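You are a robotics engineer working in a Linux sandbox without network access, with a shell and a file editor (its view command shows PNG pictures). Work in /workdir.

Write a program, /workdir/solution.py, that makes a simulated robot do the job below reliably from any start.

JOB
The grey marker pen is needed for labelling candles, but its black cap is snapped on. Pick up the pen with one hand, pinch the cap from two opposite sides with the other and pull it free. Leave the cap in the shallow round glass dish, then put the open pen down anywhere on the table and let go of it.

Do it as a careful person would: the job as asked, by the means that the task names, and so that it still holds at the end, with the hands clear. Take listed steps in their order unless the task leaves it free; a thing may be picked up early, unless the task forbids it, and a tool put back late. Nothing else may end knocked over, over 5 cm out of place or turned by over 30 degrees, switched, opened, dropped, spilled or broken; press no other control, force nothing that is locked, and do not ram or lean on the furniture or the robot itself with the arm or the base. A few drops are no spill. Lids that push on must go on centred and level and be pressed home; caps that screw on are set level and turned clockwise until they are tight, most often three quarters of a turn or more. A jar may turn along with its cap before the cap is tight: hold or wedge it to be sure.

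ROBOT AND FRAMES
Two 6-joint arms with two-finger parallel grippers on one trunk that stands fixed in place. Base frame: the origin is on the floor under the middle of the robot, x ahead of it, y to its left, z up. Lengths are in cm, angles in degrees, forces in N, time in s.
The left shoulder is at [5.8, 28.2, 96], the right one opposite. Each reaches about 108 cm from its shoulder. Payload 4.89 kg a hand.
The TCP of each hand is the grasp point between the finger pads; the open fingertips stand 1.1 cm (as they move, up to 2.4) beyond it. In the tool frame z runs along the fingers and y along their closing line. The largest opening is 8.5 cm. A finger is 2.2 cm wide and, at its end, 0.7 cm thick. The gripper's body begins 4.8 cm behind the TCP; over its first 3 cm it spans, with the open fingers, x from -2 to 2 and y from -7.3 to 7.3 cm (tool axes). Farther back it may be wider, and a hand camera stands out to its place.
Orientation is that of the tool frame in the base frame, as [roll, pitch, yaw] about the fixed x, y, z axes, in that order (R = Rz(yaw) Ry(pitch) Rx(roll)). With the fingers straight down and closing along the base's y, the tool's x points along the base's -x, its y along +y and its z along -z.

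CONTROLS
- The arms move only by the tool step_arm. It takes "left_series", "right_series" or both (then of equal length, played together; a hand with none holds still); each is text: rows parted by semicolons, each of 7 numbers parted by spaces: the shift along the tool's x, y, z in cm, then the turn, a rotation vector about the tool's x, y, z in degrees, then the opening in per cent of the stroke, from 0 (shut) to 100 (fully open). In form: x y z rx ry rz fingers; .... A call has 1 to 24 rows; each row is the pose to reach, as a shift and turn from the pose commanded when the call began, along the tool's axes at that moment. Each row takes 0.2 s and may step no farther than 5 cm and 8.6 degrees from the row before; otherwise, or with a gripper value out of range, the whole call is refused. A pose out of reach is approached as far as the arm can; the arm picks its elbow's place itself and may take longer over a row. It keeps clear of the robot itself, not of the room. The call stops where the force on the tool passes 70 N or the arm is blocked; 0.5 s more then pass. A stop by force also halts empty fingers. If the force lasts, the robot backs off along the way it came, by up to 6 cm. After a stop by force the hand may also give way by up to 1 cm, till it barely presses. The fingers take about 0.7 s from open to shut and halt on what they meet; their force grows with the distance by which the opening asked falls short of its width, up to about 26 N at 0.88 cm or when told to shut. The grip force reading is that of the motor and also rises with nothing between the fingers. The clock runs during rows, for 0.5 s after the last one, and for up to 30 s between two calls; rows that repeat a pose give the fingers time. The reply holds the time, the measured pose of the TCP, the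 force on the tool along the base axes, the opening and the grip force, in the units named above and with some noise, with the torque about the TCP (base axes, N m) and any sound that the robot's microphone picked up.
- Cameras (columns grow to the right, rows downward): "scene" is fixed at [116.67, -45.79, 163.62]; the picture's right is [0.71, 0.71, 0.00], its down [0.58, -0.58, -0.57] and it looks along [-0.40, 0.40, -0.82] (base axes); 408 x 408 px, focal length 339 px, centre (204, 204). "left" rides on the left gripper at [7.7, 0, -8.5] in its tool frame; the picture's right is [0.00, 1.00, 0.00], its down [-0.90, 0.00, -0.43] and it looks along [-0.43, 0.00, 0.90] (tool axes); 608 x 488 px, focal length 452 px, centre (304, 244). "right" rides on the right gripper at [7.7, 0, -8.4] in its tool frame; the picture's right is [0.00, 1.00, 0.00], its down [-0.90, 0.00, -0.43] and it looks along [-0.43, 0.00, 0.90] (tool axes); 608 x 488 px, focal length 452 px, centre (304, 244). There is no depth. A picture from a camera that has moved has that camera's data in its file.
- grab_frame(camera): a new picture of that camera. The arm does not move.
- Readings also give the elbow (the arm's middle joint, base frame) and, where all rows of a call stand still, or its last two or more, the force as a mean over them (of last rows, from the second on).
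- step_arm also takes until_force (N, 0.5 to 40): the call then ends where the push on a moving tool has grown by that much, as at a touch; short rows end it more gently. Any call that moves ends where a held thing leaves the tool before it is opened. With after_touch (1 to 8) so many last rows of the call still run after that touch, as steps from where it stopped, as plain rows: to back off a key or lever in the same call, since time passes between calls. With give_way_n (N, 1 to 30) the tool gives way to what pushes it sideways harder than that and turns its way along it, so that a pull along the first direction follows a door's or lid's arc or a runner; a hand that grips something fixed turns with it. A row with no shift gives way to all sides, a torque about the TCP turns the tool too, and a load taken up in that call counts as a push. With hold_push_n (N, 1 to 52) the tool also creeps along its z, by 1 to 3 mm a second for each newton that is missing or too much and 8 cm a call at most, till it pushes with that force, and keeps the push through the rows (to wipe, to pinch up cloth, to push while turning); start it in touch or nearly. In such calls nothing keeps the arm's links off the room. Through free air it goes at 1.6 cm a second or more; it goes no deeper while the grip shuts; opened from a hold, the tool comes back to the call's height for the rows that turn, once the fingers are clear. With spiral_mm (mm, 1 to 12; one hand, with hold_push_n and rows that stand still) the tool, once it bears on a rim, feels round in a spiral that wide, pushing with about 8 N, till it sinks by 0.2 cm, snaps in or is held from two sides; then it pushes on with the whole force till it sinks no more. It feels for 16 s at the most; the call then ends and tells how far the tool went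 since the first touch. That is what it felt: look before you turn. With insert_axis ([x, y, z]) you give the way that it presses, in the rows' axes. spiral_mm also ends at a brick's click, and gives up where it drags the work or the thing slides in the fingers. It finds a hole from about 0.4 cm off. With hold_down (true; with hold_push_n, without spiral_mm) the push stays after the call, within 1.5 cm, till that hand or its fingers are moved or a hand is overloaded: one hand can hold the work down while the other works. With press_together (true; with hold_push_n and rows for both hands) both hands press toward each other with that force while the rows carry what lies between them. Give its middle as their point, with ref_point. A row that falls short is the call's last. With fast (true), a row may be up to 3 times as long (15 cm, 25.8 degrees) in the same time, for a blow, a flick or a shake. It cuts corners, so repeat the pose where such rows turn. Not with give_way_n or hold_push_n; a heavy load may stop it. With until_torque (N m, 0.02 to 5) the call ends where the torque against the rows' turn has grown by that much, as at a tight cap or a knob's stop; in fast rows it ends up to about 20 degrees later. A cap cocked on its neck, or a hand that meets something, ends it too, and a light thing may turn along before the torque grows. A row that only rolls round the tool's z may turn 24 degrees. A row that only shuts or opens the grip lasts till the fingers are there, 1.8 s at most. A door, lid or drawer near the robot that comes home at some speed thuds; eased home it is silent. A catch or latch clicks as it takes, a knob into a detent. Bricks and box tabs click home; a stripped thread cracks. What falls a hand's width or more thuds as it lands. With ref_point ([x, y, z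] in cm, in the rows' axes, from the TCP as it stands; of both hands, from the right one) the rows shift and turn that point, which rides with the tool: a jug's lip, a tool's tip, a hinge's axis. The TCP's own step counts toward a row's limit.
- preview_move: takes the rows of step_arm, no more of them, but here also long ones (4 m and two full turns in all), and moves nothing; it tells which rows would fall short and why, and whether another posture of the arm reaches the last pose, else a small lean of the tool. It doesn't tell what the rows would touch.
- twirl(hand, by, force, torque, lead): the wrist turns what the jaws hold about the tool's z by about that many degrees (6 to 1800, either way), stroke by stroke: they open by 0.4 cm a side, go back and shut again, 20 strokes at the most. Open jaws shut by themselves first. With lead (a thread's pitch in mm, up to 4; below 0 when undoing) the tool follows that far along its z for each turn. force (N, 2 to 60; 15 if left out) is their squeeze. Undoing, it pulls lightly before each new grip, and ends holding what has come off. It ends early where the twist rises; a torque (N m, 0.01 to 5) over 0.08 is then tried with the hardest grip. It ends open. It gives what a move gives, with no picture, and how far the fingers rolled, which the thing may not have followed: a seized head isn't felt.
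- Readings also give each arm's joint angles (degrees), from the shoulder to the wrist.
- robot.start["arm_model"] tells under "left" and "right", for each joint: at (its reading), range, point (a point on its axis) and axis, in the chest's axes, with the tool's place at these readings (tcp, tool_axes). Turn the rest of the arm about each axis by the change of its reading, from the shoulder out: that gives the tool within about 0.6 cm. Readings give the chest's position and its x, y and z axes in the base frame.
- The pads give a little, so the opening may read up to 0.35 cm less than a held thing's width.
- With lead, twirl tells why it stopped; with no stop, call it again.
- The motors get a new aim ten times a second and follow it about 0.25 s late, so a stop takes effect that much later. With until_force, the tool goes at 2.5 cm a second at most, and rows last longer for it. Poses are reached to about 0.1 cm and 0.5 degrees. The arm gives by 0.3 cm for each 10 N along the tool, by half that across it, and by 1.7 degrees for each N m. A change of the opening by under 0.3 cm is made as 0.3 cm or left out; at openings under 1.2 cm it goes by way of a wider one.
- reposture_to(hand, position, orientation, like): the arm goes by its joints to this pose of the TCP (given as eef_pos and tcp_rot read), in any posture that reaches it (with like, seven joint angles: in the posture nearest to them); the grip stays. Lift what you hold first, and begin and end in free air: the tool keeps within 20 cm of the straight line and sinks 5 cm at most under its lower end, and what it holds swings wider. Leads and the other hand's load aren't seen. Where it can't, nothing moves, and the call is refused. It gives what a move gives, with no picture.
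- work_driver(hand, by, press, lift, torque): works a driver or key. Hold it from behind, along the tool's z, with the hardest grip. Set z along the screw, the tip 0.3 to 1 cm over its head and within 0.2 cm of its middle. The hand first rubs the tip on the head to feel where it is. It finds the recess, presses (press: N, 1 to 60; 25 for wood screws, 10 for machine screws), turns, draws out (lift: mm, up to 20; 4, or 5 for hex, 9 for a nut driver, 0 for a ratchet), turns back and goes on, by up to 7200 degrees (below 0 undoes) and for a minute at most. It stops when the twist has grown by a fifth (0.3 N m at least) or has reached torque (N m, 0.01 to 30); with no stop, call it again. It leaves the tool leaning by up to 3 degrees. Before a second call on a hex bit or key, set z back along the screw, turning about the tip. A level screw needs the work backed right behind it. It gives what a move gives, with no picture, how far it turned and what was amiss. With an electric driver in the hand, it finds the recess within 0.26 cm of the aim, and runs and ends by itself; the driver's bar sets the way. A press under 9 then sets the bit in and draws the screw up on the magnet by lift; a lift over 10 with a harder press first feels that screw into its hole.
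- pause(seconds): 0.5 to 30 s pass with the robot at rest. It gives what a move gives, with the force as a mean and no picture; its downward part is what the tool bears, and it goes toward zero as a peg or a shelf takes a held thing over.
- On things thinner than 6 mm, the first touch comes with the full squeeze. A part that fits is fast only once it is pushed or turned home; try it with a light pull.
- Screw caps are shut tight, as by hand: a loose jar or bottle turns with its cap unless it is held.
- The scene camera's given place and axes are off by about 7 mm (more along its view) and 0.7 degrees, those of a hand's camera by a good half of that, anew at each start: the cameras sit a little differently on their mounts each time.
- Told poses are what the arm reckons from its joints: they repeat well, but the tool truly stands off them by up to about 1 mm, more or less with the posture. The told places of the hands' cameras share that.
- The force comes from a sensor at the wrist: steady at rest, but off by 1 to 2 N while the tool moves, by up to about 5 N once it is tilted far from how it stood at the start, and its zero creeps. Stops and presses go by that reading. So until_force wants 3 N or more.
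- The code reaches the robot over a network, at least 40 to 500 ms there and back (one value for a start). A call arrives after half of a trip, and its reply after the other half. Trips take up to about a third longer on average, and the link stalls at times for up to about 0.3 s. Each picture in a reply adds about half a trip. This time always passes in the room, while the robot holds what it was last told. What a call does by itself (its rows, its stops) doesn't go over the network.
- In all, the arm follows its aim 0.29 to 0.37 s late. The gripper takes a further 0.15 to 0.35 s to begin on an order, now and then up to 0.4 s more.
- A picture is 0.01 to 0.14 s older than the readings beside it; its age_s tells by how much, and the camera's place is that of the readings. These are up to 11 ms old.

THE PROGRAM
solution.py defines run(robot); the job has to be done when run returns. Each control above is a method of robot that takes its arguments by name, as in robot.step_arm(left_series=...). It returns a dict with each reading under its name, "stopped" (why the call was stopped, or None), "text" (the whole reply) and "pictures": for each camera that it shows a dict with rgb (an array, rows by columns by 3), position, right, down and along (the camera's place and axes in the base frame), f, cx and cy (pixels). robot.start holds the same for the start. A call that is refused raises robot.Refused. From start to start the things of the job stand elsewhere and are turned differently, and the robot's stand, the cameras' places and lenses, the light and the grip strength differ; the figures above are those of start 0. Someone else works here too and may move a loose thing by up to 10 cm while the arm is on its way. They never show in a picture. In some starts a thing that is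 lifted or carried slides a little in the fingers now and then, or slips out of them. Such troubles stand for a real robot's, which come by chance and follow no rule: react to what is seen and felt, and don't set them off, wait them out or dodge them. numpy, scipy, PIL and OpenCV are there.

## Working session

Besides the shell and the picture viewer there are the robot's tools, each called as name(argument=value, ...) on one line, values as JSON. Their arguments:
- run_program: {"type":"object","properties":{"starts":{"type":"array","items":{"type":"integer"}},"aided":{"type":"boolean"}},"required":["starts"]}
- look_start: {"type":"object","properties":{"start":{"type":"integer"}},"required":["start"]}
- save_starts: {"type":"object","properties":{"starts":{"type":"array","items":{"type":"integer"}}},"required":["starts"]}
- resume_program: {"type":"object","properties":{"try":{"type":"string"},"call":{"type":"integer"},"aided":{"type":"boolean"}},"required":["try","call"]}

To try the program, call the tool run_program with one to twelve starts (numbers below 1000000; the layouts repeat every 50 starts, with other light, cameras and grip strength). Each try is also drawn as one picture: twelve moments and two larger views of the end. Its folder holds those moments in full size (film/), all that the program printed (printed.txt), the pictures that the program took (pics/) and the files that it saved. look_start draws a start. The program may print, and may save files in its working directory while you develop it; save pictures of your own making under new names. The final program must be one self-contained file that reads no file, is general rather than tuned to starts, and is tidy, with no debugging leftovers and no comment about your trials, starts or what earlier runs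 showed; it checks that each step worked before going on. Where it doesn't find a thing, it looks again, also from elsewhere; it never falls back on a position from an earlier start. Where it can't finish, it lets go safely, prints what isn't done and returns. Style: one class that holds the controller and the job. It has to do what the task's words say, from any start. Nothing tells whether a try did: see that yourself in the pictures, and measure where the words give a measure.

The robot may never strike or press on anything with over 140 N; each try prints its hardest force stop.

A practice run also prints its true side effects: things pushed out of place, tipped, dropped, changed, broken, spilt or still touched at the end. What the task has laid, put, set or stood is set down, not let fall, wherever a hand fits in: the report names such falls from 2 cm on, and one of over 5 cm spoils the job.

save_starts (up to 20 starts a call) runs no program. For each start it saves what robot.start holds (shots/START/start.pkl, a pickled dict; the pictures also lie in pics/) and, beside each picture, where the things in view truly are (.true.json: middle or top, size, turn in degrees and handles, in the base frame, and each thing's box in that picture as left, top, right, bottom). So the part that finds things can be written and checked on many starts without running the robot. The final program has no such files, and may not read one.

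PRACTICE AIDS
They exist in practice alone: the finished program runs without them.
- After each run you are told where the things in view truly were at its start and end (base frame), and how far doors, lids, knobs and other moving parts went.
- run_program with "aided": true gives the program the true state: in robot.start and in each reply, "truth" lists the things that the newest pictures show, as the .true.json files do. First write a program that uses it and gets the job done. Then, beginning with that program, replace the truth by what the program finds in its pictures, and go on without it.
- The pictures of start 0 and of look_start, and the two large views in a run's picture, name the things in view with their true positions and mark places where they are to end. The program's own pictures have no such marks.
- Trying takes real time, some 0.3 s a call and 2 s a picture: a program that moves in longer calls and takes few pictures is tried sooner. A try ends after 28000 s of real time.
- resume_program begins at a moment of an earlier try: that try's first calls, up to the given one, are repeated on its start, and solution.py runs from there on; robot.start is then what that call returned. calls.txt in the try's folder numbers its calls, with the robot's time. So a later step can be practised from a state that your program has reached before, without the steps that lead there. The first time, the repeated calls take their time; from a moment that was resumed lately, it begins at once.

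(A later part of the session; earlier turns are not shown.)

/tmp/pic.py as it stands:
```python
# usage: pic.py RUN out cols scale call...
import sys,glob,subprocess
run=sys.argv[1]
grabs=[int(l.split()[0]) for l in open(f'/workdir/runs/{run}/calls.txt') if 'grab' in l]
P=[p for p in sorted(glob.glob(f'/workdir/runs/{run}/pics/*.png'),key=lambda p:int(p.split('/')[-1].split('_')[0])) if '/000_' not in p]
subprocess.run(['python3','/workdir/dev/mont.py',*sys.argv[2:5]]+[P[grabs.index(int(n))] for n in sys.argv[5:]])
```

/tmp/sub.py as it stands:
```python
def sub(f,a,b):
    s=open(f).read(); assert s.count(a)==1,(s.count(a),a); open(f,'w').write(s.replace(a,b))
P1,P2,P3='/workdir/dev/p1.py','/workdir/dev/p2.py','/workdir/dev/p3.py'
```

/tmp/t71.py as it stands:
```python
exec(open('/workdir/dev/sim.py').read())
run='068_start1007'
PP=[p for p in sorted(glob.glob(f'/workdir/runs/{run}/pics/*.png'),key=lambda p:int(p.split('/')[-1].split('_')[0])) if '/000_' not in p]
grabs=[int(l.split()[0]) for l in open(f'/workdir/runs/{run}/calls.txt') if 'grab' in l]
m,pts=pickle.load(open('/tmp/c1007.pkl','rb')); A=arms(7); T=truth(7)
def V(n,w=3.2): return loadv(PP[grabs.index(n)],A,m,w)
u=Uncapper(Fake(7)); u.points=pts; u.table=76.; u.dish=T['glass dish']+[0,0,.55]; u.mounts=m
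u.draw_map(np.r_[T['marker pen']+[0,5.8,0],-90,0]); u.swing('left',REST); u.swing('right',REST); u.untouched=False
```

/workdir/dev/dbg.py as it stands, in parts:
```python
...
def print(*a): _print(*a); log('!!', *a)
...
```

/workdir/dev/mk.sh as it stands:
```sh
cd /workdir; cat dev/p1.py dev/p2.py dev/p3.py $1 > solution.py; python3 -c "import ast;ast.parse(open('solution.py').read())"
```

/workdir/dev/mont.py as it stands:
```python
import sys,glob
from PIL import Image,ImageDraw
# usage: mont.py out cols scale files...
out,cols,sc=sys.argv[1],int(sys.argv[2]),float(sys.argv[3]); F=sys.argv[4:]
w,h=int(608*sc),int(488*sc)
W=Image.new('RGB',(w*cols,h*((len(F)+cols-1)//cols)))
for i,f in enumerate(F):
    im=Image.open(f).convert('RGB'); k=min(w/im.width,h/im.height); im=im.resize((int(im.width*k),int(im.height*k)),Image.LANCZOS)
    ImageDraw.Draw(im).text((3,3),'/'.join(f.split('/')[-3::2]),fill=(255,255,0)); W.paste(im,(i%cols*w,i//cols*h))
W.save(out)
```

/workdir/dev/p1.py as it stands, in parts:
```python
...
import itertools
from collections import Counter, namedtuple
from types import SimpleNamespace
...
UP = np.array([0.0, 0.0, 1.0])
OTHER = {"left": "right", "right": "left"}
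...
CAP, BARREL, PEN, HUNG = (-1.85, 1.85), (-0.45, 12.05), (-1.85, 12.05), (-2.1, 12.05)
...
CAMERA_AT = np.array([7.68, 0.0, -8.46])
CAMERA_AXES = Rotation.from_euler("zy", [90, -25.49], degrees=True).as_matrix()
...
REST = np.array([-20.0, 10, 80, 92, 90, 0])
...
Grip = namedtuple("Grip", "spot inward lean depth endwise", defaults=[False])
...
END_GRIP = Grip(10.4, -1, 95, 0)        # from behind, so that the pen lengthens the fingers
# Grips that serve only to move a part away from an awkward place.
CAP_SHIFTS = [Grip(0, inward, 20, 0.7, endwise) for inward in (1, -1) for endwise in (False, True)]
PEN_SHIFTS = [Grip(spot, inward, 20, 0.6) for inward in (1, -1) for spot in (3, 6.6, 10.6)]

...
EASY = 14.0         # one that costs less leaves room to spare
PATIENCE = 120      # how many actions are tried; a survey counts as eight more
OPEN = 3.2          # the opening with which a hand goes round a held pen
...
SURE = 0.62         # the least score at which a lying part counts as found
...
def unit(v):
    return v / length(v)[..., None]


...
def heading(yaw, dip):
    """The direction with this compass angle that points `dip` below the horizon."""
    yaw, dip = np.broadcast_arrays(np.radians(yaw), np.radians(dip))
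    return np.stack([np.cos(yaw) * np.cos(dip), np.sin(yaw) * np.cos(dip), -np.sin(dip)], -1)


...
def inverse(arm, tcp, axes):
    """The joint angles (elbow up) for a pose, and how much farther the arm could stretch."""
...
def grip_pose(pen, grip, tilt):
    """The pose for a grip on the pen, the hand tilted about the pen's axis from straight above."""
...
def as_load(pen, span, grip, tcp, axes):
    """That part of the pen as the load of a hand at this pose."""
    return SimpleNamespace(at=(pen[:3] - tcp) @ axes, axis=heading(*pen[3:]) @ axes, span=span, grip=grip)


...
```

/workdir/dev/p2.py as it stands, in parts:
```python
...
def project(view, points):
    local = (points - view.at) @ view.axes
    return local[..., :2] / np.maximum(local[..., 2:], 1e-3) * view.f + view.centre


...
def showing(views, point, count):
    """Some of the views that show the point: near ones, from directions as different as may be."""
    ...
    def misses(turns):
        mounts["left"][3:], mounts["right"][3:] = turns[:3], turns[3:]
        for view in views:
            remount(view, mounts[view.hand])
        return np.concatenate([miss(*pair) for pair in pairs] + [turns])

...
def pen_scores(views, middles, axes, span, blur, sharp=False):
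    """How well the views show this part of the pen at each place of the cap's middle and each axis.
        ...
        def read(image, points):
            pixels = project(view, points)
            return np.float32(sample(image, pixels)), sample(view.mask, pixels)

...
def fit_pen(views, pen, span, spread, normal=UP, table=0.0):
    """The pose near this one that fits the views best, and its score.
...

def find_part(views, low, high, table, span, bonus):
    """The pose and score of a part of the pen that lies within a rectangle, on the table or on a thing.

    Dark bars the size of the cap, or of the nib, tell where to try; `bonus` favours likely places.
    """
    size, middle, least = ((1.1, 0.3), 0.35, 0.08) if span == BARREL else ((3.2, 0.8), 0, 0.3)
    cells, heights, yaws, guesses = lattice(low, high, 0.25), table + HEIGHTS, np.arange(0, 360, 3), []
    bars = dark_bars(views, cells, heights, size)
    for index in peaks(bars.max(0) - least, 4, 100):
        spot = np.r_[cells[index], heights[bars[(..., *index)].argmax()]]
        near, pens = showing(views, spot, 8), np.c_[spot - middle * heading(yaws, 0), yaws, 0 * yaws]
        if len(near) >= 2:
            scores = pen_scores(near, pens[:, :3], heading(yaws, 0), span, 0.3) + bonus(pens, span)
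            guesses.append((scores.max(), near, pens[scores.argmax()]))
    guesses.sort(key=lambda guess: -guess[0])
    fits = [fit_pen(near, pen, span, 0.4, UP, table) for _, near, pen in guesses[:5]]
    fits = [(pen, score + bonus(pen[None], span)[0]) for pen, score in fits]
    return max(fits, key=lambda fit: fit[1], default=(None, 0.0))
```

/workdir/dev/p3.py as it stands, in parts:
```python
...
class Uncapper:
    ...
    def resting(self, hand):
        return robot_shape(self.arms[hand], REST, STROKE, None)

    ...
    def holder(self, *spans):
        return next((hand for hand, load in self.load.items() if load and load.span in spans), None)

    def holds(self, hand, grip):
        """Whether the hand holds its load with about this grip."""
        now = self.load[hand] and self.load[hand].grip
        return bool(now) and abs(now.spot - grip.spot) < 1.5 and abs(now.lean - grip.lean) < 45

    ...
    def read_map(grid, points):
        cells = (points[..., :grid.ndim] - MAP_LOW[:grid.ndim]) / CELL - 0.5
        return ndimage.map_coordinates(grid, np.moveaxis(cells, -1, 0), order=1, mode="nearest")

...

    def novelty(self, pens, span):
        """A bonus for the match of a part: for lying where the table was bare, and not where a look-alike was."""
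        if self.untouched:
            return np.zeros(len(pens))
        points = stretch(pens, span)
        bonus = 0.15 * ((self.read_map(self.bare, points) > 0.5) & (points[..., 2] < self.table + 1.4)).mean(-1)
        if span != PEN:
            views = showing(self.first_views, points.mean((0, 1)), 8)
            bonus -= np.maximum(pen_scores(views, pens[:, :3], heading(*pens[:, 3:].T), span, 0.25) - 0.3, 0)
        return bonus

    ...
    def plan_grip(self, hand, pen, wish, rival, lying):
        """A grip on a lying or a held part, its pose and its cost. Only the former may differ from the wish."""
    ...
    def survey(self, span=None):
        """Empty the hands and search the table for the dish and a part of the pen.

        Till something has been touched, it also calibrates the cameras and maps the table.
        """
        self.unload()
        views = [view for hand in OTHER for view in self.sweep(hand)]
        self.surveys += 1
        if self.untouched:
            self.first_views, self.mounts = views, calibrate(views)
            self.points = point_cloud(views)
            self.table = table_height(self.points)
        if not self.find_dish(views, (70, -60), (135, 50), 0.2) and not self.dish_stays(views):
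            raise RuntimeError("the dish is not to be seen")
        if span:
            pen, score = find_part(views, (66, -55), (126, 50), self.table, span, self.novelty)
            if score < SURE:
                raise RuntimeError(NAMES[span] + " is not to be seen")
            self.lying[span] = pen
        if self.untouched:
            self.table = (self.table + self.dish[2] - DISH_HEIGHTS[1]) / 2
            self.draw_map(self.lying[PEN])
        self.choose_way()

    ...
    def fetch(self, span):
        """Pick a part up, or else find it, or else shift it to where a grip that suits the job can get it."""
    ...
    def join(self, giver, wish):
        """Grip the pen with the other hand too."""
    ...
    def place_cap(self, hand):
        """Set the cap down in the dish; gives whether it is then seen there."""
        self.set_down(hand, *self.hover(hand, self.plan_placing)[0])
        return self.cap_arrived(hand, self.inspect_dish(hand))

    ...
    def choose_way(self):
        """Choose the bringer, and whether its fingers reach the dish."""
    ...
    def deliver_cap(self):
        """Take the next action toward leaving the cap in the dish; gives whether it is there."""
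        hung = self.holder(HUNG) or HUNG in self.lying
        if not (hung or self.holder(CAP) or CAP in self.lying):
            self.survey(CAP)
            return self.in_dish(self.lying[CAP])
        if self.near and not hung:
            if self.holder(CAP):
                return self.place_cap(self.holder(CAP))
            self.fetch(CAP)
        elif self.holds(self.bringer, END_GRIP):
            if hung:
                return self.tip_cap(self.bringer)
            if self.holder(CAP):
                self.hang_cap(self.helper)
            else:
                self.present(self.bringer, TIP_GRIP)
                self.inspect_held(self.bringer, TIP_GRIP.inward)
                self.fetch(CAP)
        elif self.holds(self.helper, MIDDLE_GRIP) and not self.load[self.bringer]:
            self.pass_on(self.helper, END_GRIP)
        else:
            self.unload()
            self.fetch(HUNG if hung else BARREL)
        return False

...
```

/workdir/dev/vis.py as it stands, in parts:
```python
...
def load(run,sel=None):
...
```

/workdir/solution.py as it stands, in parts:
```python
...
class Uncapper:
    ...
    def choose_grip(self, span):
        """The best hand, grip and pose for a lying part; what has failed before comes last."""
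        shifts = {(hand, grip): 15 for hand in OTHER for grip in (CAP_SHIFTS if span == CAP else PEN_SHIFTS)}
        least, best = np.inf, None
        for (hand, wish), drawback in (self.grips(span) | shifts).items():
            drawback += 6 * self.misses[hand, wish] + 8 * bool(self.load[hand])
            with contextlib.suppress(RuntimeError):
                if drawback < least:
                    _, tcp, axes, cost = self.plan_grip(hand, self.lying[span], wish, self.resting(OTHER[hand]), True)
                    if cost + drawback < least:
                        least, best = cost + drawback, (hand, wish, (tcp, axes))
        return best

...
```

```bash
cd /workdir; cp dev/p1.py dev/p1_067.py; cp dev/p3.py dev/p3_067.py; grep -n "misses\b\|misses\[" dev/p3.py; cat > /tmp/t73.py <<'E'
exec(open('/tmp/t71.py').read())
u.first_views=[V(g,8.5) for g in grabs[:44]]
print(' '.join('%d'%g for g in grabs if 900<g<1180))
vs=[V(g,8.5) for g in grabs[-44:]]
cap=np.array([95.42,8.32,76.55,-23.08,0.])
print('survey',find_part(vs,(66,-55),(126,50),76,CAP,u.novelty))
near=showing(vs,cap[:3],8); f=fit_pen(near,cap,CAP,.4,UP,76); print('direct',f,u.novelty(f[0][None],CAP))
for v in near: print(v.name,v.at,pen_scores([v],f[0][None,:3],heading(*f[0][3:])[None],CAP,.17))
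ims=[]
for v in near:
    x,y=project(v,cap[:3]).astype(int); im=np.pad(v.rgb,((50,50),(50,50),(0,0)))[y:y+100,x:x+100]; ims.append(cv2.resize(im,None,fx=2,fy=2))
cv2.imwrite('/tmp/m.png',np.hstack(ims)[...,::-1])
E
time python3 /tmp/t73.py
```

```text
23:        self.lying, self.misses, self.setbacks = {}, Counter(), []
448:            misses = length(tcps - self.pose(hand)[0])
449:            if stopped or leant or misses[rows[-1]] > 1.5:
450:                rows = np.searchsorted(effort, effort[misses.argmin()] - np.arange(0.5, 3, 0.5))
645:        self.misses[hand, wish] += 1
653:        self.misses.clear()
661:            drawback += 6 * self.misses[hand, wish] + 8 * bool(self.load[hand])
682:            self.misses[span] += 1
684:            if self.misses[span] > 1 or self.inspect_lying(hand, span, 1):
723:        if self.holds(hand, END_GRIP) and self.misses[END_GRIP] < 3:
724:            self.misses[END_GRIP] += 1
901 916 918 921 923 928 930 933 939 941 944 955 957 960 976 978 981 990 992 1006 1008 1014 1016 1037 1039 1043 1045 1048 1058 1060 1066 1068 1082 1084 1087 1096 1098 1111 1113 1116 1118 1125 1127 1148 1150 1152 1154 1156 1158 1160 1162 1164 1166 1168 1171 1173 1175 1177 1179
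survey (array([ 102.23,  -28.04,   76.55, -179.57,   -0.  ]), np.float64(0.36056633082709355))
direct (array([92.62,  8.09, 76.55, -0.77,  0.  ]), np.float64(-0.13587821650363752)) [0.05]
1633_left.png [ 89.84  16.03 128.91] [-0.16]
1665_right.png [ 64.35 -27.22 128.47] [-0.16]
1624_left.png [ 55.47   7.29 127.65] [-0.16]
1612_left.png [ 66.22  36.6  127.47] [-0.16]
1682_right.png [ 88.33 -12.37 129.68] [-0.17]
1641_left.png [ 93.53  38.33 128.88] [0.34]
1618_left.png [ 66.33  20.66 128.31] [-0.16]
1629_left.png [ 85.74   5.53 128.88] [-0.16]
real	0m6.891s
user	0m7.437s
sys	0m0.328s
```

View /tmp/m.png

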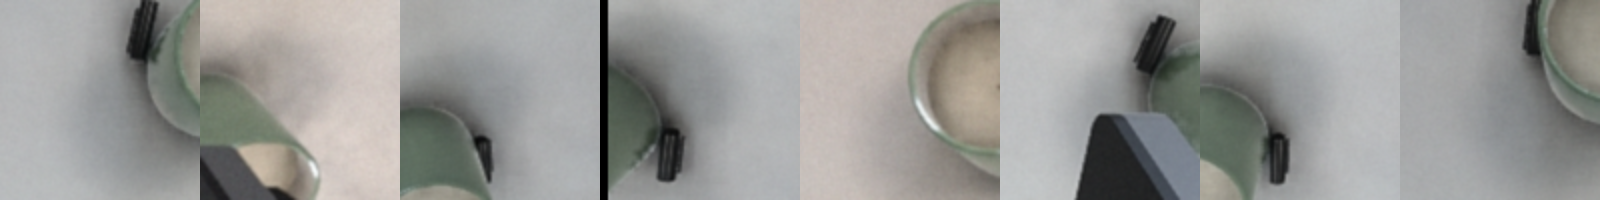

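```bash
cd /workdir; cat > /tmp/t74.py <<'E'
exec(open('/tmp/t71.py').read())
u.first_views=[V(g,8.5) for g in grabs[:44]]
for k in (1,2,3):
    vs=[V(g,8.5) for g in grabs[-44*k:len(grabs)-44*(k-1)]]
    for h in OTHER:
        t=time.time(); print(k,h,find_part([v for v in vs if v.hand==h],(66,-55),(126,50),76,CAP,u.novelty),round(time.time()-t,1))
    _sh=showing
    def showing(views,point,count):
        ok=[v for v in views if u.read_map(u.distances,point+unit(v.at-point)*np.arange(3,20)[:,None]).min()>0.1]
        return _sh(ok,point,count)
    t=time.time(); print(k,'los',find_part(vs,(66,-55),(126,50),76,CAP,u.novelty),round(time.time()-t,1)); showing=_sh
E
time python3 /tmp/t74.py; python3 /tmp/pic.py 068_start1007 /tmp/m.png 5 0.5 293 295 298 365 367 370 1043 1045 1048 1111 1113 1116 1118 1125 1127
```

```text
1 left (array([ 99.69,   5.87,  76.55, -12.87,  -0.  ]), np.float64(0.6768417358398438)) 3.2
1 right (array([ 127.3 ,   29.77,   76.58, -148.06,  -24.65]), np.float64(0.7211289822476581)) 2.9
1 los (array([ 99.65,   5.83,  76.55, -13.04,  -0.  ]), np.float64(0.7595894568214222)) 4.1
2 left (array([ 99.69,   5.89,  76.55, -13.74,   0.  ]), np.float64(0.632694430467559)) 3.2
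2 right (array([125.36,  28.1 ,  78.34,   7.3 ,  -0.05]), np.float64(0.6717962588904038)) 3.1
2 los (array([ 99.65,   5.82,  76.55, -12.44,   0.  ]), np.float64(0.7665818737399194)) 4.2
3 left (array([ 99.66,   5.86,  76.55, -14.26,   0.  ]), np.float64(0.6221115298387481)) 3.4
3 right (array([100.41,  23.9 ,  87.79, -34.28,  -0.01]), np.float64(0.6033577485518022)) 3.1
3 los (array([ 99.65,   5.82,  76.55, -13.14,  -0.  ]), np.float64(0.7745194435119629)) 3.8
real	0m35.034s
user	0m38.550s
sys	0m0.712s
```

View /tmp/m.png

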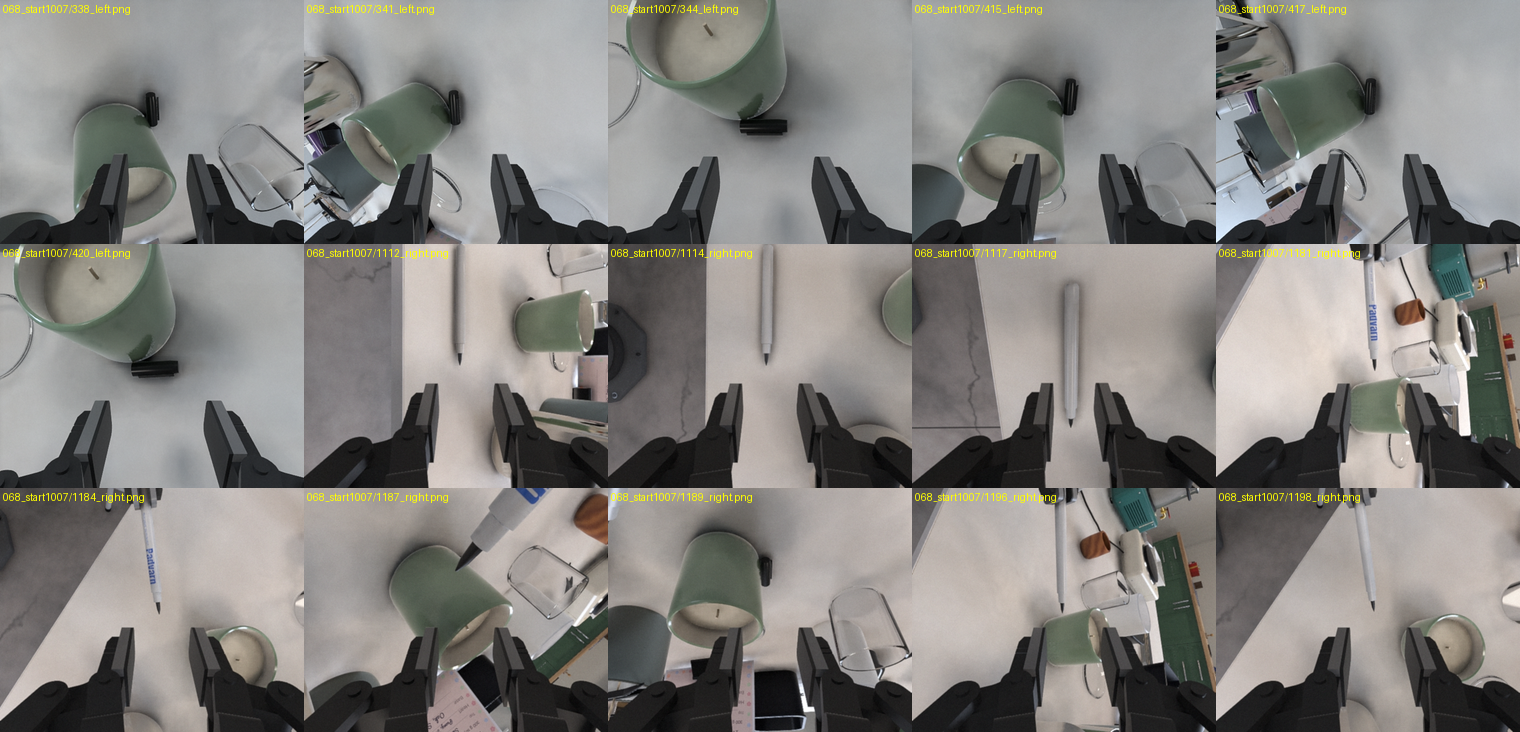

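```bash
cd /workdir; cp dev/p2.py dev/p2_067.py; python3 - <<'E'
exec(open('/tmp/sub.py').read())
sub(P1,'from collections import Counter, namedtuple','from collections import Counter, defaultdict, namedtuple')
sub(P1,'''CAP_SHIFTS = [Grip(0, inward, 20, 0.7, endwise) for inward in (1, -1) for endwise in (False, True)]
''','''CAP_SHIFTS = [Grip(-inward * off, inward, 20, 0.7, endwise)
              for inward in (1, -1) for off, endwise in ((1.1, False), (0, True))]
''')
sub(P1,'PATIENCE = 120 ','PATIENCE = 80  ')
sub(P2,'def find_part(views, low, high, table, span, bonus):','def find_part(views, low, high, table, span, bonus, sees=lambda view, spot: True):')
sub(P2,'''    Dark bars the size of the cap, or of the nib, tell where to try; `bonus` favours likely places.
''','''    Dark bars the size of the cap, or of the nib, tell where to try; `bonus` favours likely places,
    and `sees` tells which views may judge a spot.
''')
sub(P2,'''        near, pens = showing(views, spot, 8), np.c_[spot - middle * heading(yaws, 0), yaws, 0 * yaws]
''','''        near = showing([view for view in views if sees(view, spot)], spot, 8)
        pens = np.c_[spot - middle * heading(yaws, 0), yaws, 0 * yaws]
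''')
sub(P3,'self.lying, self.misses, self.setbacks = {}, Counter(), []','self.lying, self.misses, self.setbacks = {}, defaultdict(Counter), []')
sub(P3,'''    def novelty(self, pens, span):''','''    def sees(self, view, point):
        """Whether no mapped clutter stands between a camera and a point."""
        return self.read_map(self.distances, point + unit(view.at - point) * np.arange(3, 20)[:, None]).min() > 0.1

    def novelty(self, pens, span):''')
sub(P3,'''            pen, score = find_part(views, (66, -55), (126, 50), self.table, span, self.novelty)
            if score < SURE:
''','''            search = views, (66, -55), (126, 50), self.table, span, self.novelty
            pen, score = find_part(*search)
            if score < SURE and not self.untouched:
                pen, score = find_part(*search, self.sees)
            if score < SURE:
''')
sub(P3,'self.misses[hand, wish] += 1','self.misses[span][hand, wish] += 1')
sub(P3,'self.misses.clear()','self.misses[span].clear()')
sub(P3,'drawback += 6 * self.misses[hand, wish] + 8','drawback += 6 * self.misses[span][hand, wish] + 8')
sub(P3,'''            self.misses[span] += 1
''','''            self.misses[span]["reach"] += 1
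''')
sub(P3,'if self.misses[span] > 1 or','if self.misses[span]["reach"] > 1 or')
sub(P3,'''        if self.holds(hand, END_GRIP) and self.misses[END_GRIP] < 3:
            self.misses[END_GRIP] += 1
''','''        misses = self.misses[self.load[hand].span]
        if self.holds(hand, END_GRIP) and misses["passing"] < 3:
            misses["passing"] += 1
''')
sub(P3,'''        if self.near and not hung:
            if self.holder(CAP):
                return self.place_cap(self.holder(CAP))
            self.fetch(CAP)
''','''        if self.near and self.holder(CAP):
            return self.place_cap(self.holder(CAP))
        if CAP in self.lying and (self.near or self.misses[CAP]):
            self.fetch(CAP)
''')
E
sed -n '/def deliver_cap/,/def put_pen_down/p' dev/p3.py
cat > /tmp/t75.py <<'E'
exec(open('/tmp/t71.py').read())
u.choose_way()
for cap in ([95.42,8.32,76.55,-23.08,0.],[96.4,7.7,76.55,-5,0],[98.5,7.4,76.55,-15,0],[92.5,3,76.55,90,0],[91.3,3,76.55,0,0],[93.8,6.2,76.55,45,0]):
  cap=np.array(cap,float); u.lying={CAP:cap}; print(cap)
  for hand in OTHER:
    for wish in CAP_SHIFTS:
        try:
            g,tcp,ax,c=u.plan_grip(hand,cap,wish,u.resting(OTHER[hand]),True); print('  ',hand,wish.inward,wish.endwise,'->',np.round(g[:4],2),ax[:,2],round(c,1))
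        except RuntimeError as e: pass
E
time python3 /tmp/t75.py
```

```text
    def deliver_cap(self):
        """Take the next action toward leaving the cap in the dish; gives whether it is there."""
        hung = self.holder(HUNG) or HUNG in self.lying
        if not (hung or self.holder(CAP) or CAP in self.lying):
            self.survey(CAP)
            return self.in_dish(self.lying[CAP])
        if self.near and self.holder(CAP):
            return self.place_cap(self.holder(CAP))
        if CAP in self.lying and (self.near or self.misses[CAP]):
            self.fetch(CAP)
        elif self.holds(self.bringer, END_GRIP):
            if hung:
                return self.tip_cap(self.bringer)
            if self.holder(CAP):
                self.hang_cap(self.helper)
            else:
                self.present(self.bringer, TIP_GRIP)
                self.inspect_held(self.bringer, TIP_GRIP.inward)
                self.fetch(CAP)
        elif self.holds(self.helper, MIDDLE_GRIP) and not self.load[self.bringer]:
            self.pass_on(self.helper, END_GRIP)
        else:
            self.unload()
            self.fetch(HUNG if hung else BARREL)
        return False

    def put_pen_down(self):
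[ 95.42   8.32  76.55 -23.08   0.  ]
   left 1 False -> [-1.18  1.   25.37  0.68] [ 0.29 -0.41 -0.86] 9.2
   left 1 True -> [ -0.44   1.   -27.64   0.57] [-0.01 -0.5  -0.87] 22.2
   left -1 False -> [  0.1   -1.   -35.13   0.41] [ 0.42 -0.48 -0.77] 36.8
   left -1 True -> [-0.3  -1.   32.43  0.59] [-0.05 -0.56 -0.83] 11.1
   right 1 False -> [-1.8   1.   48.59  0.43] [ 0.72 -0.22 -0.66] 15.0
   right -1 False -> [ -1.06  -1.   -44.74  -0.14] [ 0.76 -0.02 -0.65] 87.5
[96.4   7.7  76.55 -5.    0.  ]
   left 1 False -> [-1.96  1.   38.2   0.43] [ 0.59 -0.34 -0.73] 25.8
   left 1 True -> [ -0.06   1.   -24.7    0.63] [ 0.06 -0.42 -0.9 ] 18.2
   left -1 True -> [-0.12 -1.   33.13  0.65] [ 0.04 -0.55 -0.83] 8.1
   right 1 False -> [-2.29  1.   51.39  0.18] [ 0.78 -0.09 -0.62] 30.4
[ 98.5    7.4   76.55 -15.     0.  ]
   left 1 True -> [  0.16   1.   -25.81   0.41] [ 0.11 -0.48 -0.87] 30.6
   left -1 True -> [ 0.15 -1.   28.88  0.44] [ 0.1  -0.53 -0.84] 20.0
   right 1 False -> [-3.64  1.   50.11 -0.3 ] [ 0.8   0.03 -0.6 ] 93.2
[92.5   3.   76.55 90.    0.  ]
   left 1 True -> [ -0.     1.   -24.97   0.62] [ 0.42  0.09 -0.9 ] 16.5
   left -1 False -> [ 2.48 -1.   45.73  0.2 ] [ 0.28 -0.72 -0.64] 42.7
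   left -1 True -> [-0.05 -1.   35.58  0.62] [ 0.58  0.03 -0.81] 6.5
   right 1 True -> [ -0.     1.   -25.05   0.62] [ 0.42  0.09 -0.9 ] 16.8
   right -1 True -> [-0.05 -1.   35.82  0.62] [ 0.59  0.03 -0.81] 6.7
[91.3   3.   76.55  0.    0.  ]
   left 1 False -> [-1.2   1.   27.83  0.68] [ 0.47 -0.   -0.88] 3.7
   left -1 False -> [  0.79  -1.   -21.69   0.64] [ 0.37  0.19 -0.91] 18.7
   left -1 True -> [-2.15 -1.   46.82  0.27] [ 0.18 -0.73 -0.66] 64.1
   right 1 False -> [-1.2   1.   27.86  0.68] [ 0.47 -0.   -0.88] 3.8
   right -1 False -> [  0.79  -1.   -21.58   0.64] [ 0.37  0.19 -0.91] 18.8
[93.8   6.2  76.55 45.    0.  ]
   left 1 True -> [  0.12   1.   -21.68   0.38] [ 0.25 -0.27 -0.93] 18.2
   left -1 False -> [ 2.29 -1.   25.08  0.44] [-0.04 -0.56 -0.83] 36.8
   left -1 True -> [ 0.05 -1.   36.54  0.59] [ 0.38 -0.46 -0.8 ] 8.5
   right 1 True -> [ -0.34   1.   -38.55   0.18] [ 0.58 -0.3  -0.76] 36.7
   right -1 True -> [-0.39 -1.   40.71  0.25] [ 0.6  -0.33 -0.73] 22.5
real	0m12.397s
user	0m12.456s
sys	0m0.124s
```

```bash
cd /workdir; python3 - <<'E'
exec(open('/tmp/sub.py').read())
sub(P1,'((1.1, False), (0, True))','((0.8, False), (0, True))')
sub(P3,'''        shifts = {(hand, grip): 15 for hand in OTHER for grip in (CAP_SHIFTS if span == CAP else PEN_SHIFTS)}
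''','''        shifts = {(hand, grip): 15 + 3 * grip.endwise
                  for hand in OTHER for grip in (CAP_SHIFTS if span == CAP else PEN_SHIFTS)}
''')
E
cat > /tmp/t76.py <<'E'
exec(open('/tmp/t71.py').read())
fv=[]
for k,g in enumerate(grabs[:44]):
    f=PP[k]; j=json.load(open(f[:-4]+'.json')); h=f.split('_')[-1][:-4]
    R=np.column_stack([j['right'],j['down'],j['along']])@CAMERA_AXES.T; p=np.array(j['position'])-R@CAMERA_AT
    fv.append((k+1,h,m[h],{h:(inverse(A[h],p,R)[0],8.5),OTHER[h]:(REST,8.5)}))
pickle.dump((pts.astype(np.float32),np.r_[T['marker pen']+[0,5.8,0],-90,0],fv),open(f'/workdir/runs/{run}/map1.pkl','wb'))
level=np.zeros(5); l=as_load(level,BARREL,END_GRIP,*grip_pose(level,END_GRIP,0))
d=dict(opening={'left':0,'right':3.2},mounts=m,table=76.0,dish=u.dish,lying={CAP:np.array([95.42,8.32,76.55,-23.08,0.])},surveys=1,untouched=False,bringer='left',helper='right',near=False,
 load={'left':dict(l.__dict__,grip=tuple(l.grip)),'right':None},left_steps=2)
pickle.dump({160:pickle.dumps(d)},open(f'/workdir/runs/{run}/states.pkl','wb'))
E
python3 /tmp/t76.py; echo "RESUME[:]=['068_start1007',160]" > dev/x3.py
sed -i 's/^PATIENCE = 80 /PATIENCE = 26 /' dev/p1.py; sh dev/mk.sh "dev/dbg.py dev/x3.py"; sed -i 's/^PATIENCE = 26 /PATIENCE = 80 /' dev/p1.py; grep -n "^PATIENCE" solution.py dev/p1.py
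```

```text
solution.py:62:PATIENCE = 26       # how many actions are tried; a survey counts as eight more
dev/p1.py:62:PATIENCE = 80       # how many actions are tried; a survey counts as eight more
```

resume_program(try="068_start1007", call=160, aided=true)

```text
start 1007: the program ran to its end; ended at 790 s after 242 calls; force stops 0; side effects: none; picture: runs/069_start1007/film.png
truly, at the start (base frame, cm): marker pen middle [97.0, 2.2, 85.0], turned 0.0 degrees; glass dish middle [110.0, -0.9, 76.7], turned -128.0 degrees; round scale tare key middle [81.4, -27.7, 77.8], slid to -0.0 (shut 0.0, open 0.1)
truly, at the end (base frame, cm): marker pen middle [81.7, 2.3, 76.5], turned 0.0 degrees; glass dish middle [110.0, -0.9, 76.7], turned -128.0 degrees; bar spoon middle [92.1, -48.9, 88.8], turned -116.0 degrees; shallow plastic cup middle [81.8, -57.1, 77.1], turned -90.0 degrees; round scale power key middle [81.2, -36.2, 77.8], slid to -0.0 (shut 0.0, open 0.1); small steel jug middle [91.1, -54.2, 81.1], turned 67.0 degrees
truly, parts that move: round scale tare key slides from 0 (shut) to 1 (open) mm: -0 at the start, -0 to -0 on the way, -0 at the end; round scale power key slides from 0 (shut) to 1 (open) mm: -0 at the start, -0 to -0 on the way, -0 at the end; thermometer trigger slides from 0 (shut) to 5 (open) mm: -0 at the start, -0 to -0 on the way, -0 at the end
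Setback: the left hand has missed its grip.
Setback: the left hand has missed its grip.
Setback: the cap has been moved.
Setback: the cap has been moved.
Setback: the left hand has missed its grip.
Setback: there is no room or reach to take hold.
Setback: the left hand has missed its grip.
Not done: the cap is not in the dish; the open pen is not put down.
end calls 402 t 775 cpu 88
```

```bash
cd /workdir; grep -v "plan look\|plan move\|plan make" runs/069_start1007/log.txt | cut -c1-190 | awk '/plan take hold/{n++; if(n>0) {print substr($0,1,80)}; next} {print}' | grep -v "cost [0-9][0-9][0-9]" | head -170
```

```text
  plan pass the pen [  85.65    1.63   85.87 -232.7   -11.54  155.39   -8.39] cost 11.4
      truth 166 marker pen [82.2  6.3 87. ] -133.0 102
      truth 166 glass dish [110.   -0.9  76.7] -128.0 0
      truth 166 marker cap [95.2  8.5 76.6] -114.0 90
   fit_pen [ 85.87   1.62  85.69 127.84 -12.22] 0.75  | pen al -0.29 ac 0.03 yaw -9 dip -0
   fit_pen [ 85.86   1.62  85.69 127.81 -12.24] 0.75  | pen al -0.29 ac 0.03 yaw -9 dip -0
  plan take hold [ 8.51 -1.89 48.58 -0.72] cost 58.8
  plan take hold [ 7.25 -1.48  5.75 -0.67] cost 35.7
  plan take hold [-16.99  -0.14   6.24  -0.03] cost 10.0
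  plan take hold [-11.87  -0.44 -47.62  -0.13] cost 22.3
  plan take hold [ 19.26  -0.86 -53.18  -0.24] cost 32.2
  plan take hold [11.75 -0.29 12.47 -0.11] cost 11.4
  plan take hold [ 6.99 -0.85 30.65 -0.34] cost 18.9
[168 t=348] lay left
[168 t=348] join left 6.6
  plan pass the pen [ 86.58   0.21  85.91 131.27 -17.   -21.38  -7.71] cost 14.7
      truth 174 marker pen [82.7  4.4 88. ] 52.0 103
   fit_pen [ 86.49  -0.17  86.55 129.52 -13.18] 0.66  | pen al -0.31 ac 0.06 yaw 168 dip -0
   fit_pen [ 86.49  -0.17  86.55 129.54 -13.19] 0.66  | pen al -0.31 ac 0.06 yaw 168 dip -0
!! slid 0.7 [-0.08 -0.35  0.58 -1.69  3.79]
  plan take hold [-7.31 -0.    0.11  0.  ] cost 1.1
[177 t=383] pinch right 6.6
  w 0.96 1.03 F [1.7, 2.2, 1.5] [-0.7, 0.6, -1.2]
  plan lay the open pen down [81.75 -3.8  90.    0.    0.05] cost 3.5
[186 t=405] set_down right
    >> 188 right stopped in row 8 (right hand): the force on the tool changed by as muc [] [81.7, 2.78, 78.37] F [0.3, 0.8, 0.4] w 2.57 1.01
[194 t=423] inspect_lying left the cap 1
      truth 198 marker pen [81.7  2.3 76.5] 0.0 90
   fit_pen [ 95.39   8.45  76.55 -23.84  -0.  ] 0.74  | cap al 0.19 ac 0.06 yaw -180 dip -0
[200 t=435] pick left the cap -0.8
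  plan take hold [-16.46  -0.12   7.1   -0.03] cost 8.1
   glance [-0.01 -0.06  0.  ] 0.74
[203 t=440] pinch left -0.9206089886703801
    >> 205 left stopped in row 8 (left hand): the force on the tool changed by as much [] [93.88, 9.92, 79.06] F [0.1, 0.6, 1.8] w 2.35 2.57
!! Setback: the left hand has missed its grip.
  plan take hold [ 4.15 -1.96 44.88 -0.71] cost 56.1
  plan take hold [ 4.27 -1.51  6.04 -0.66] cost 33.9
  plan take hold [-16.47  -0.12   7.02  -0.03] cost 8.0
  plan take hold [-11.62  -0.41 -46.56  -0.12] cost 21.9
  plan take hold [ 19.24  -0.8  -51.63  -0.21] cost 30.6
  plan take hold [11.82 -0.26 11.26 -0.09] cost 10.5
  plan take hold [ 5.54 -0.81 30.26 -0.32] cost 17.7
  plan take hold [ -9.6   -2.02 -65.2   -0.82] cost 73.9
[209 t=450] inspect_lying left the cap -1
      truth 213 marker cap [96.1  8.6 76.5] -125.0 90
   fit_pen [ 96.25   8.35  76.55 -34.86  -0.01] 0.77  | cap al 0.26 ac 0.13 yaw -180 dip -0
[215 t=467] pick left the cap 0
  plan take hold [16.08 -1.05  4.67 -0.15] cost 27.6
   glance [0.07 0.07 0.  ] 0.73
[218 t=473] pinch left -1.0534517990190704
    >> 220 left stopped in row 10 (left hand): the force on the tool changed by as muc [] [95.32, 10.14, 79.14] F [0.2, 1.6, 1.4] w 4.99 2.57
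!! Setback: the left hand has missed its grip.
  plan take hold [16.96 -2.23 41.73 -0.76] cost 68.8
  plan take hold [19.   -1.93 -2.55 -0.68] cost 49.8
  plan take hold [-14.58  -0.25  11.97  -0.07] cost 8.5
  plan take hold [-15.7   -1.11 -44.13  -0.16] cost 38.4
  plan take hold [ 18.84  -0.94 -56.17  -0.28] cost 34.6
  plan take hold [16.08 -1.05  4.67 -0.15] cost 27.3
  plan take hold [18.9  -1.08 24.08 -0.38] cost 26.4
[224 t=484] inspect_lying left the cap 1
      truth 227 marker cap [96.8  8.  76.5] -125.0 90
   fit_pen [ 97.04   8.    76.55 -35.84   0.  ] 0.72  | cap al 0.20 ac 0.15 yaw 179 dip 0
[229 t=496] pick left the cap -0.8
  plan take hold [ 24.01   1.08 -57.26  -0.33] cost 45.8
   glance [ 0.39 -1.2  -0.  ] 0.56
!! Setback: the cap has been moved.
  plan take hold [ 24.01   1.08 -57.2   -0.34] cost 45.0
  plan take hold [15.97  1.73  2.14 -0.29] cost 47.2
  plan take hold [-15.95   0.39  18.32  -0.12] cost 12.2
  plan take hold [-15.98   1.75 -42.25  -0.28] cost 57.7
[233 t=506] inspect_lying left the cap -1
   fit_pen [ 97.06   7.99  76.55 145.05  -0.  ] 0.73  | cap al -0.22 ac 0.15 yaw 0 dip -0
[239 t=521] pick left the cap 0.8
  plan take hold [ 24.1   -1.12 -57.37  -0.35] cost 46.8
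   glance [ 0.25 -1.22 -0.  ] 0.60
!! Setback: the cap has been moved.
  plan take hold [20.77 -2.46 -0.83 -1.04] cost 81.3
  plan take hold [-16.3   -0.39  18.94  -0.12] cost 12.6
  plan take hold [-16.04  -1.66 -42.86  -0.29] cost 55.1
  plan take hold [ 24.1   -1.12 -57.34  -0.35] cost 46.0
  plan take hold [16.04 -1.67  2.88 -0.27] cost 44.7
[243 t=531] inspect_lying left the cap 1
   fit_pen [ 97.03   8.01  76.55 -35.65   0.  ] 0.73  | cap al 0.18 ac 0.15 yaw 179 dip 0
[249 t=546] pick left the cap -0.8
  plan take hold [-15.97  -0.38  18.29  -0.12] cost 11.3
   glance [-0.16 -0.26 -0.  ] 0.65
[252 t=551] pinch left -1.1815545208477611
    >> 254 left stopped in row 9 (left hand): the force on the tool changed by as much [] [95.22, 10.11, 78.99] F [0.9, 0.0, 1.3] w 2.35 2.57
!! Setback: the left hand has missed its grip.
  plan take hold [21.2  -2.44 -1.75 -1.02] cost 79.9
  plan take hold [-15.99  -0.38  18.31  -0.12] cost 11.2
  plan take hold [-16.04  -1.69 -42.42  -0.29] cost 56.9
  plan take hold [ 24.12  -1.07 -57.09  -0.33] cost 45.4
  plan take hold [16.04 -1.68  2.39 -0.28] cost 45.6
[259 t=564] inspect_lying left the cap 1
      truth 262 marker cap [97.9  8.4 76.5] -97.0 90
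   fit_pen [98.05  8.36 76.55 -8.53  0.  ] 0.81  | cap al 0.15 ac 0.05 yaw 178 dip 0
[264 t=572] pick left the cap -0.8
!! Setback: there is no room or reach to take hold.
  plan take hold [ -9.23  -0.34 -42.93  -0.11] cost 20.1
  plan take hold [ 9.71 -0.06 11.49 -0.11] cost 9.6
  plan take hold [-7.07 -0.99 28.67 -1.38] cost 57.3
[264 t=572] inspect_lying left the cap -1
   fit_pen [98.1   8.21 76.55 -6.99  0.02] 0.76  | cap al 0.22 ac 0.17 yaw -180 dip 0
[270 t=588] pick left the cap 0
  plan take hold [ 9.12 -0.02 12.87 -0.16] cost 10.8
   glance [ 0.03  0.1  -0.  ] 0.74
[273 t=594] pinch left -0.020407844304765225
    >> 275 left stopped in row 9 (left hand): the force on the tool changed by as much [] [97.88, 9.48, 78.85] F [0.6, 0.8, 1.7] w 4.99 2.57
!! Setback: the left hand has missed its grip.
  plan take hold [ -8.33  -0.44 -46.14  -0.18] cost 22.2
  plan take hold [ 9.12 -0.02 12.84 -0.16] cost 10.4
[279 t=605] inspect_lying left the cap 1
      truth 284 marker cap [99.9  7.  76.5] -121.0 90
   fit_pen [98.08  7.3  76.55 20.86 -0.  ] 0.39  | cap al -1.59 ac 0.93 yaw -128 dip -0
   find_part [ 78.53  18.86  76.55 153.81  -0.  ] 0.65  | cap al 24.41 ac 1.21 yaw 5 dip -0
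  plan take hold [-5.76  0.01 -8.27 -0.  ] cost 2.3
[293 t=643] inspect_lying right the cap 1
   fit_pen [ 78.08  18.42  76.55 162.86  -0.  ] -0.18  | cap al 24.22 ac 4.48 yaw 14 dip -0
   find_part [93.26 13.25 89.59 42.81 17.42] 0.59  | cap al -4.51 ac 15.30 yaw -106 dip 17
[304 t=664] survey the cap
[304 t=664] unload
   find_rim [110.17  -0.97  77.26] 0.60 
   find_part [102.3  -28.07  76.55 177.89   0.01] 0.36 
   find_part [100.01   6.92  76.55 -30.82   0.01] 0.79 
  plan tip the cap into the dish [110.68  -1.42 -46.7    4.17   3.3   32.51  44.01   0.11  -1.36] cost 8.6
  plan tip the cap into the dish [111.16  -1.26   3.32  -4.9    4.12  33.8   44.11   0.2   -1.46] cost 10.9
  table 76.00 dish [110.17  -0.97  77.26]
[401 t=775] unload
[401 t=775] unload
[401 t=775] unload
[401 t=775] unload
[401 t=775] unload
!! Not done: the cap is not in the dish; the open pen is not put down.
!! end calls 402 t 775 cpu 88
```

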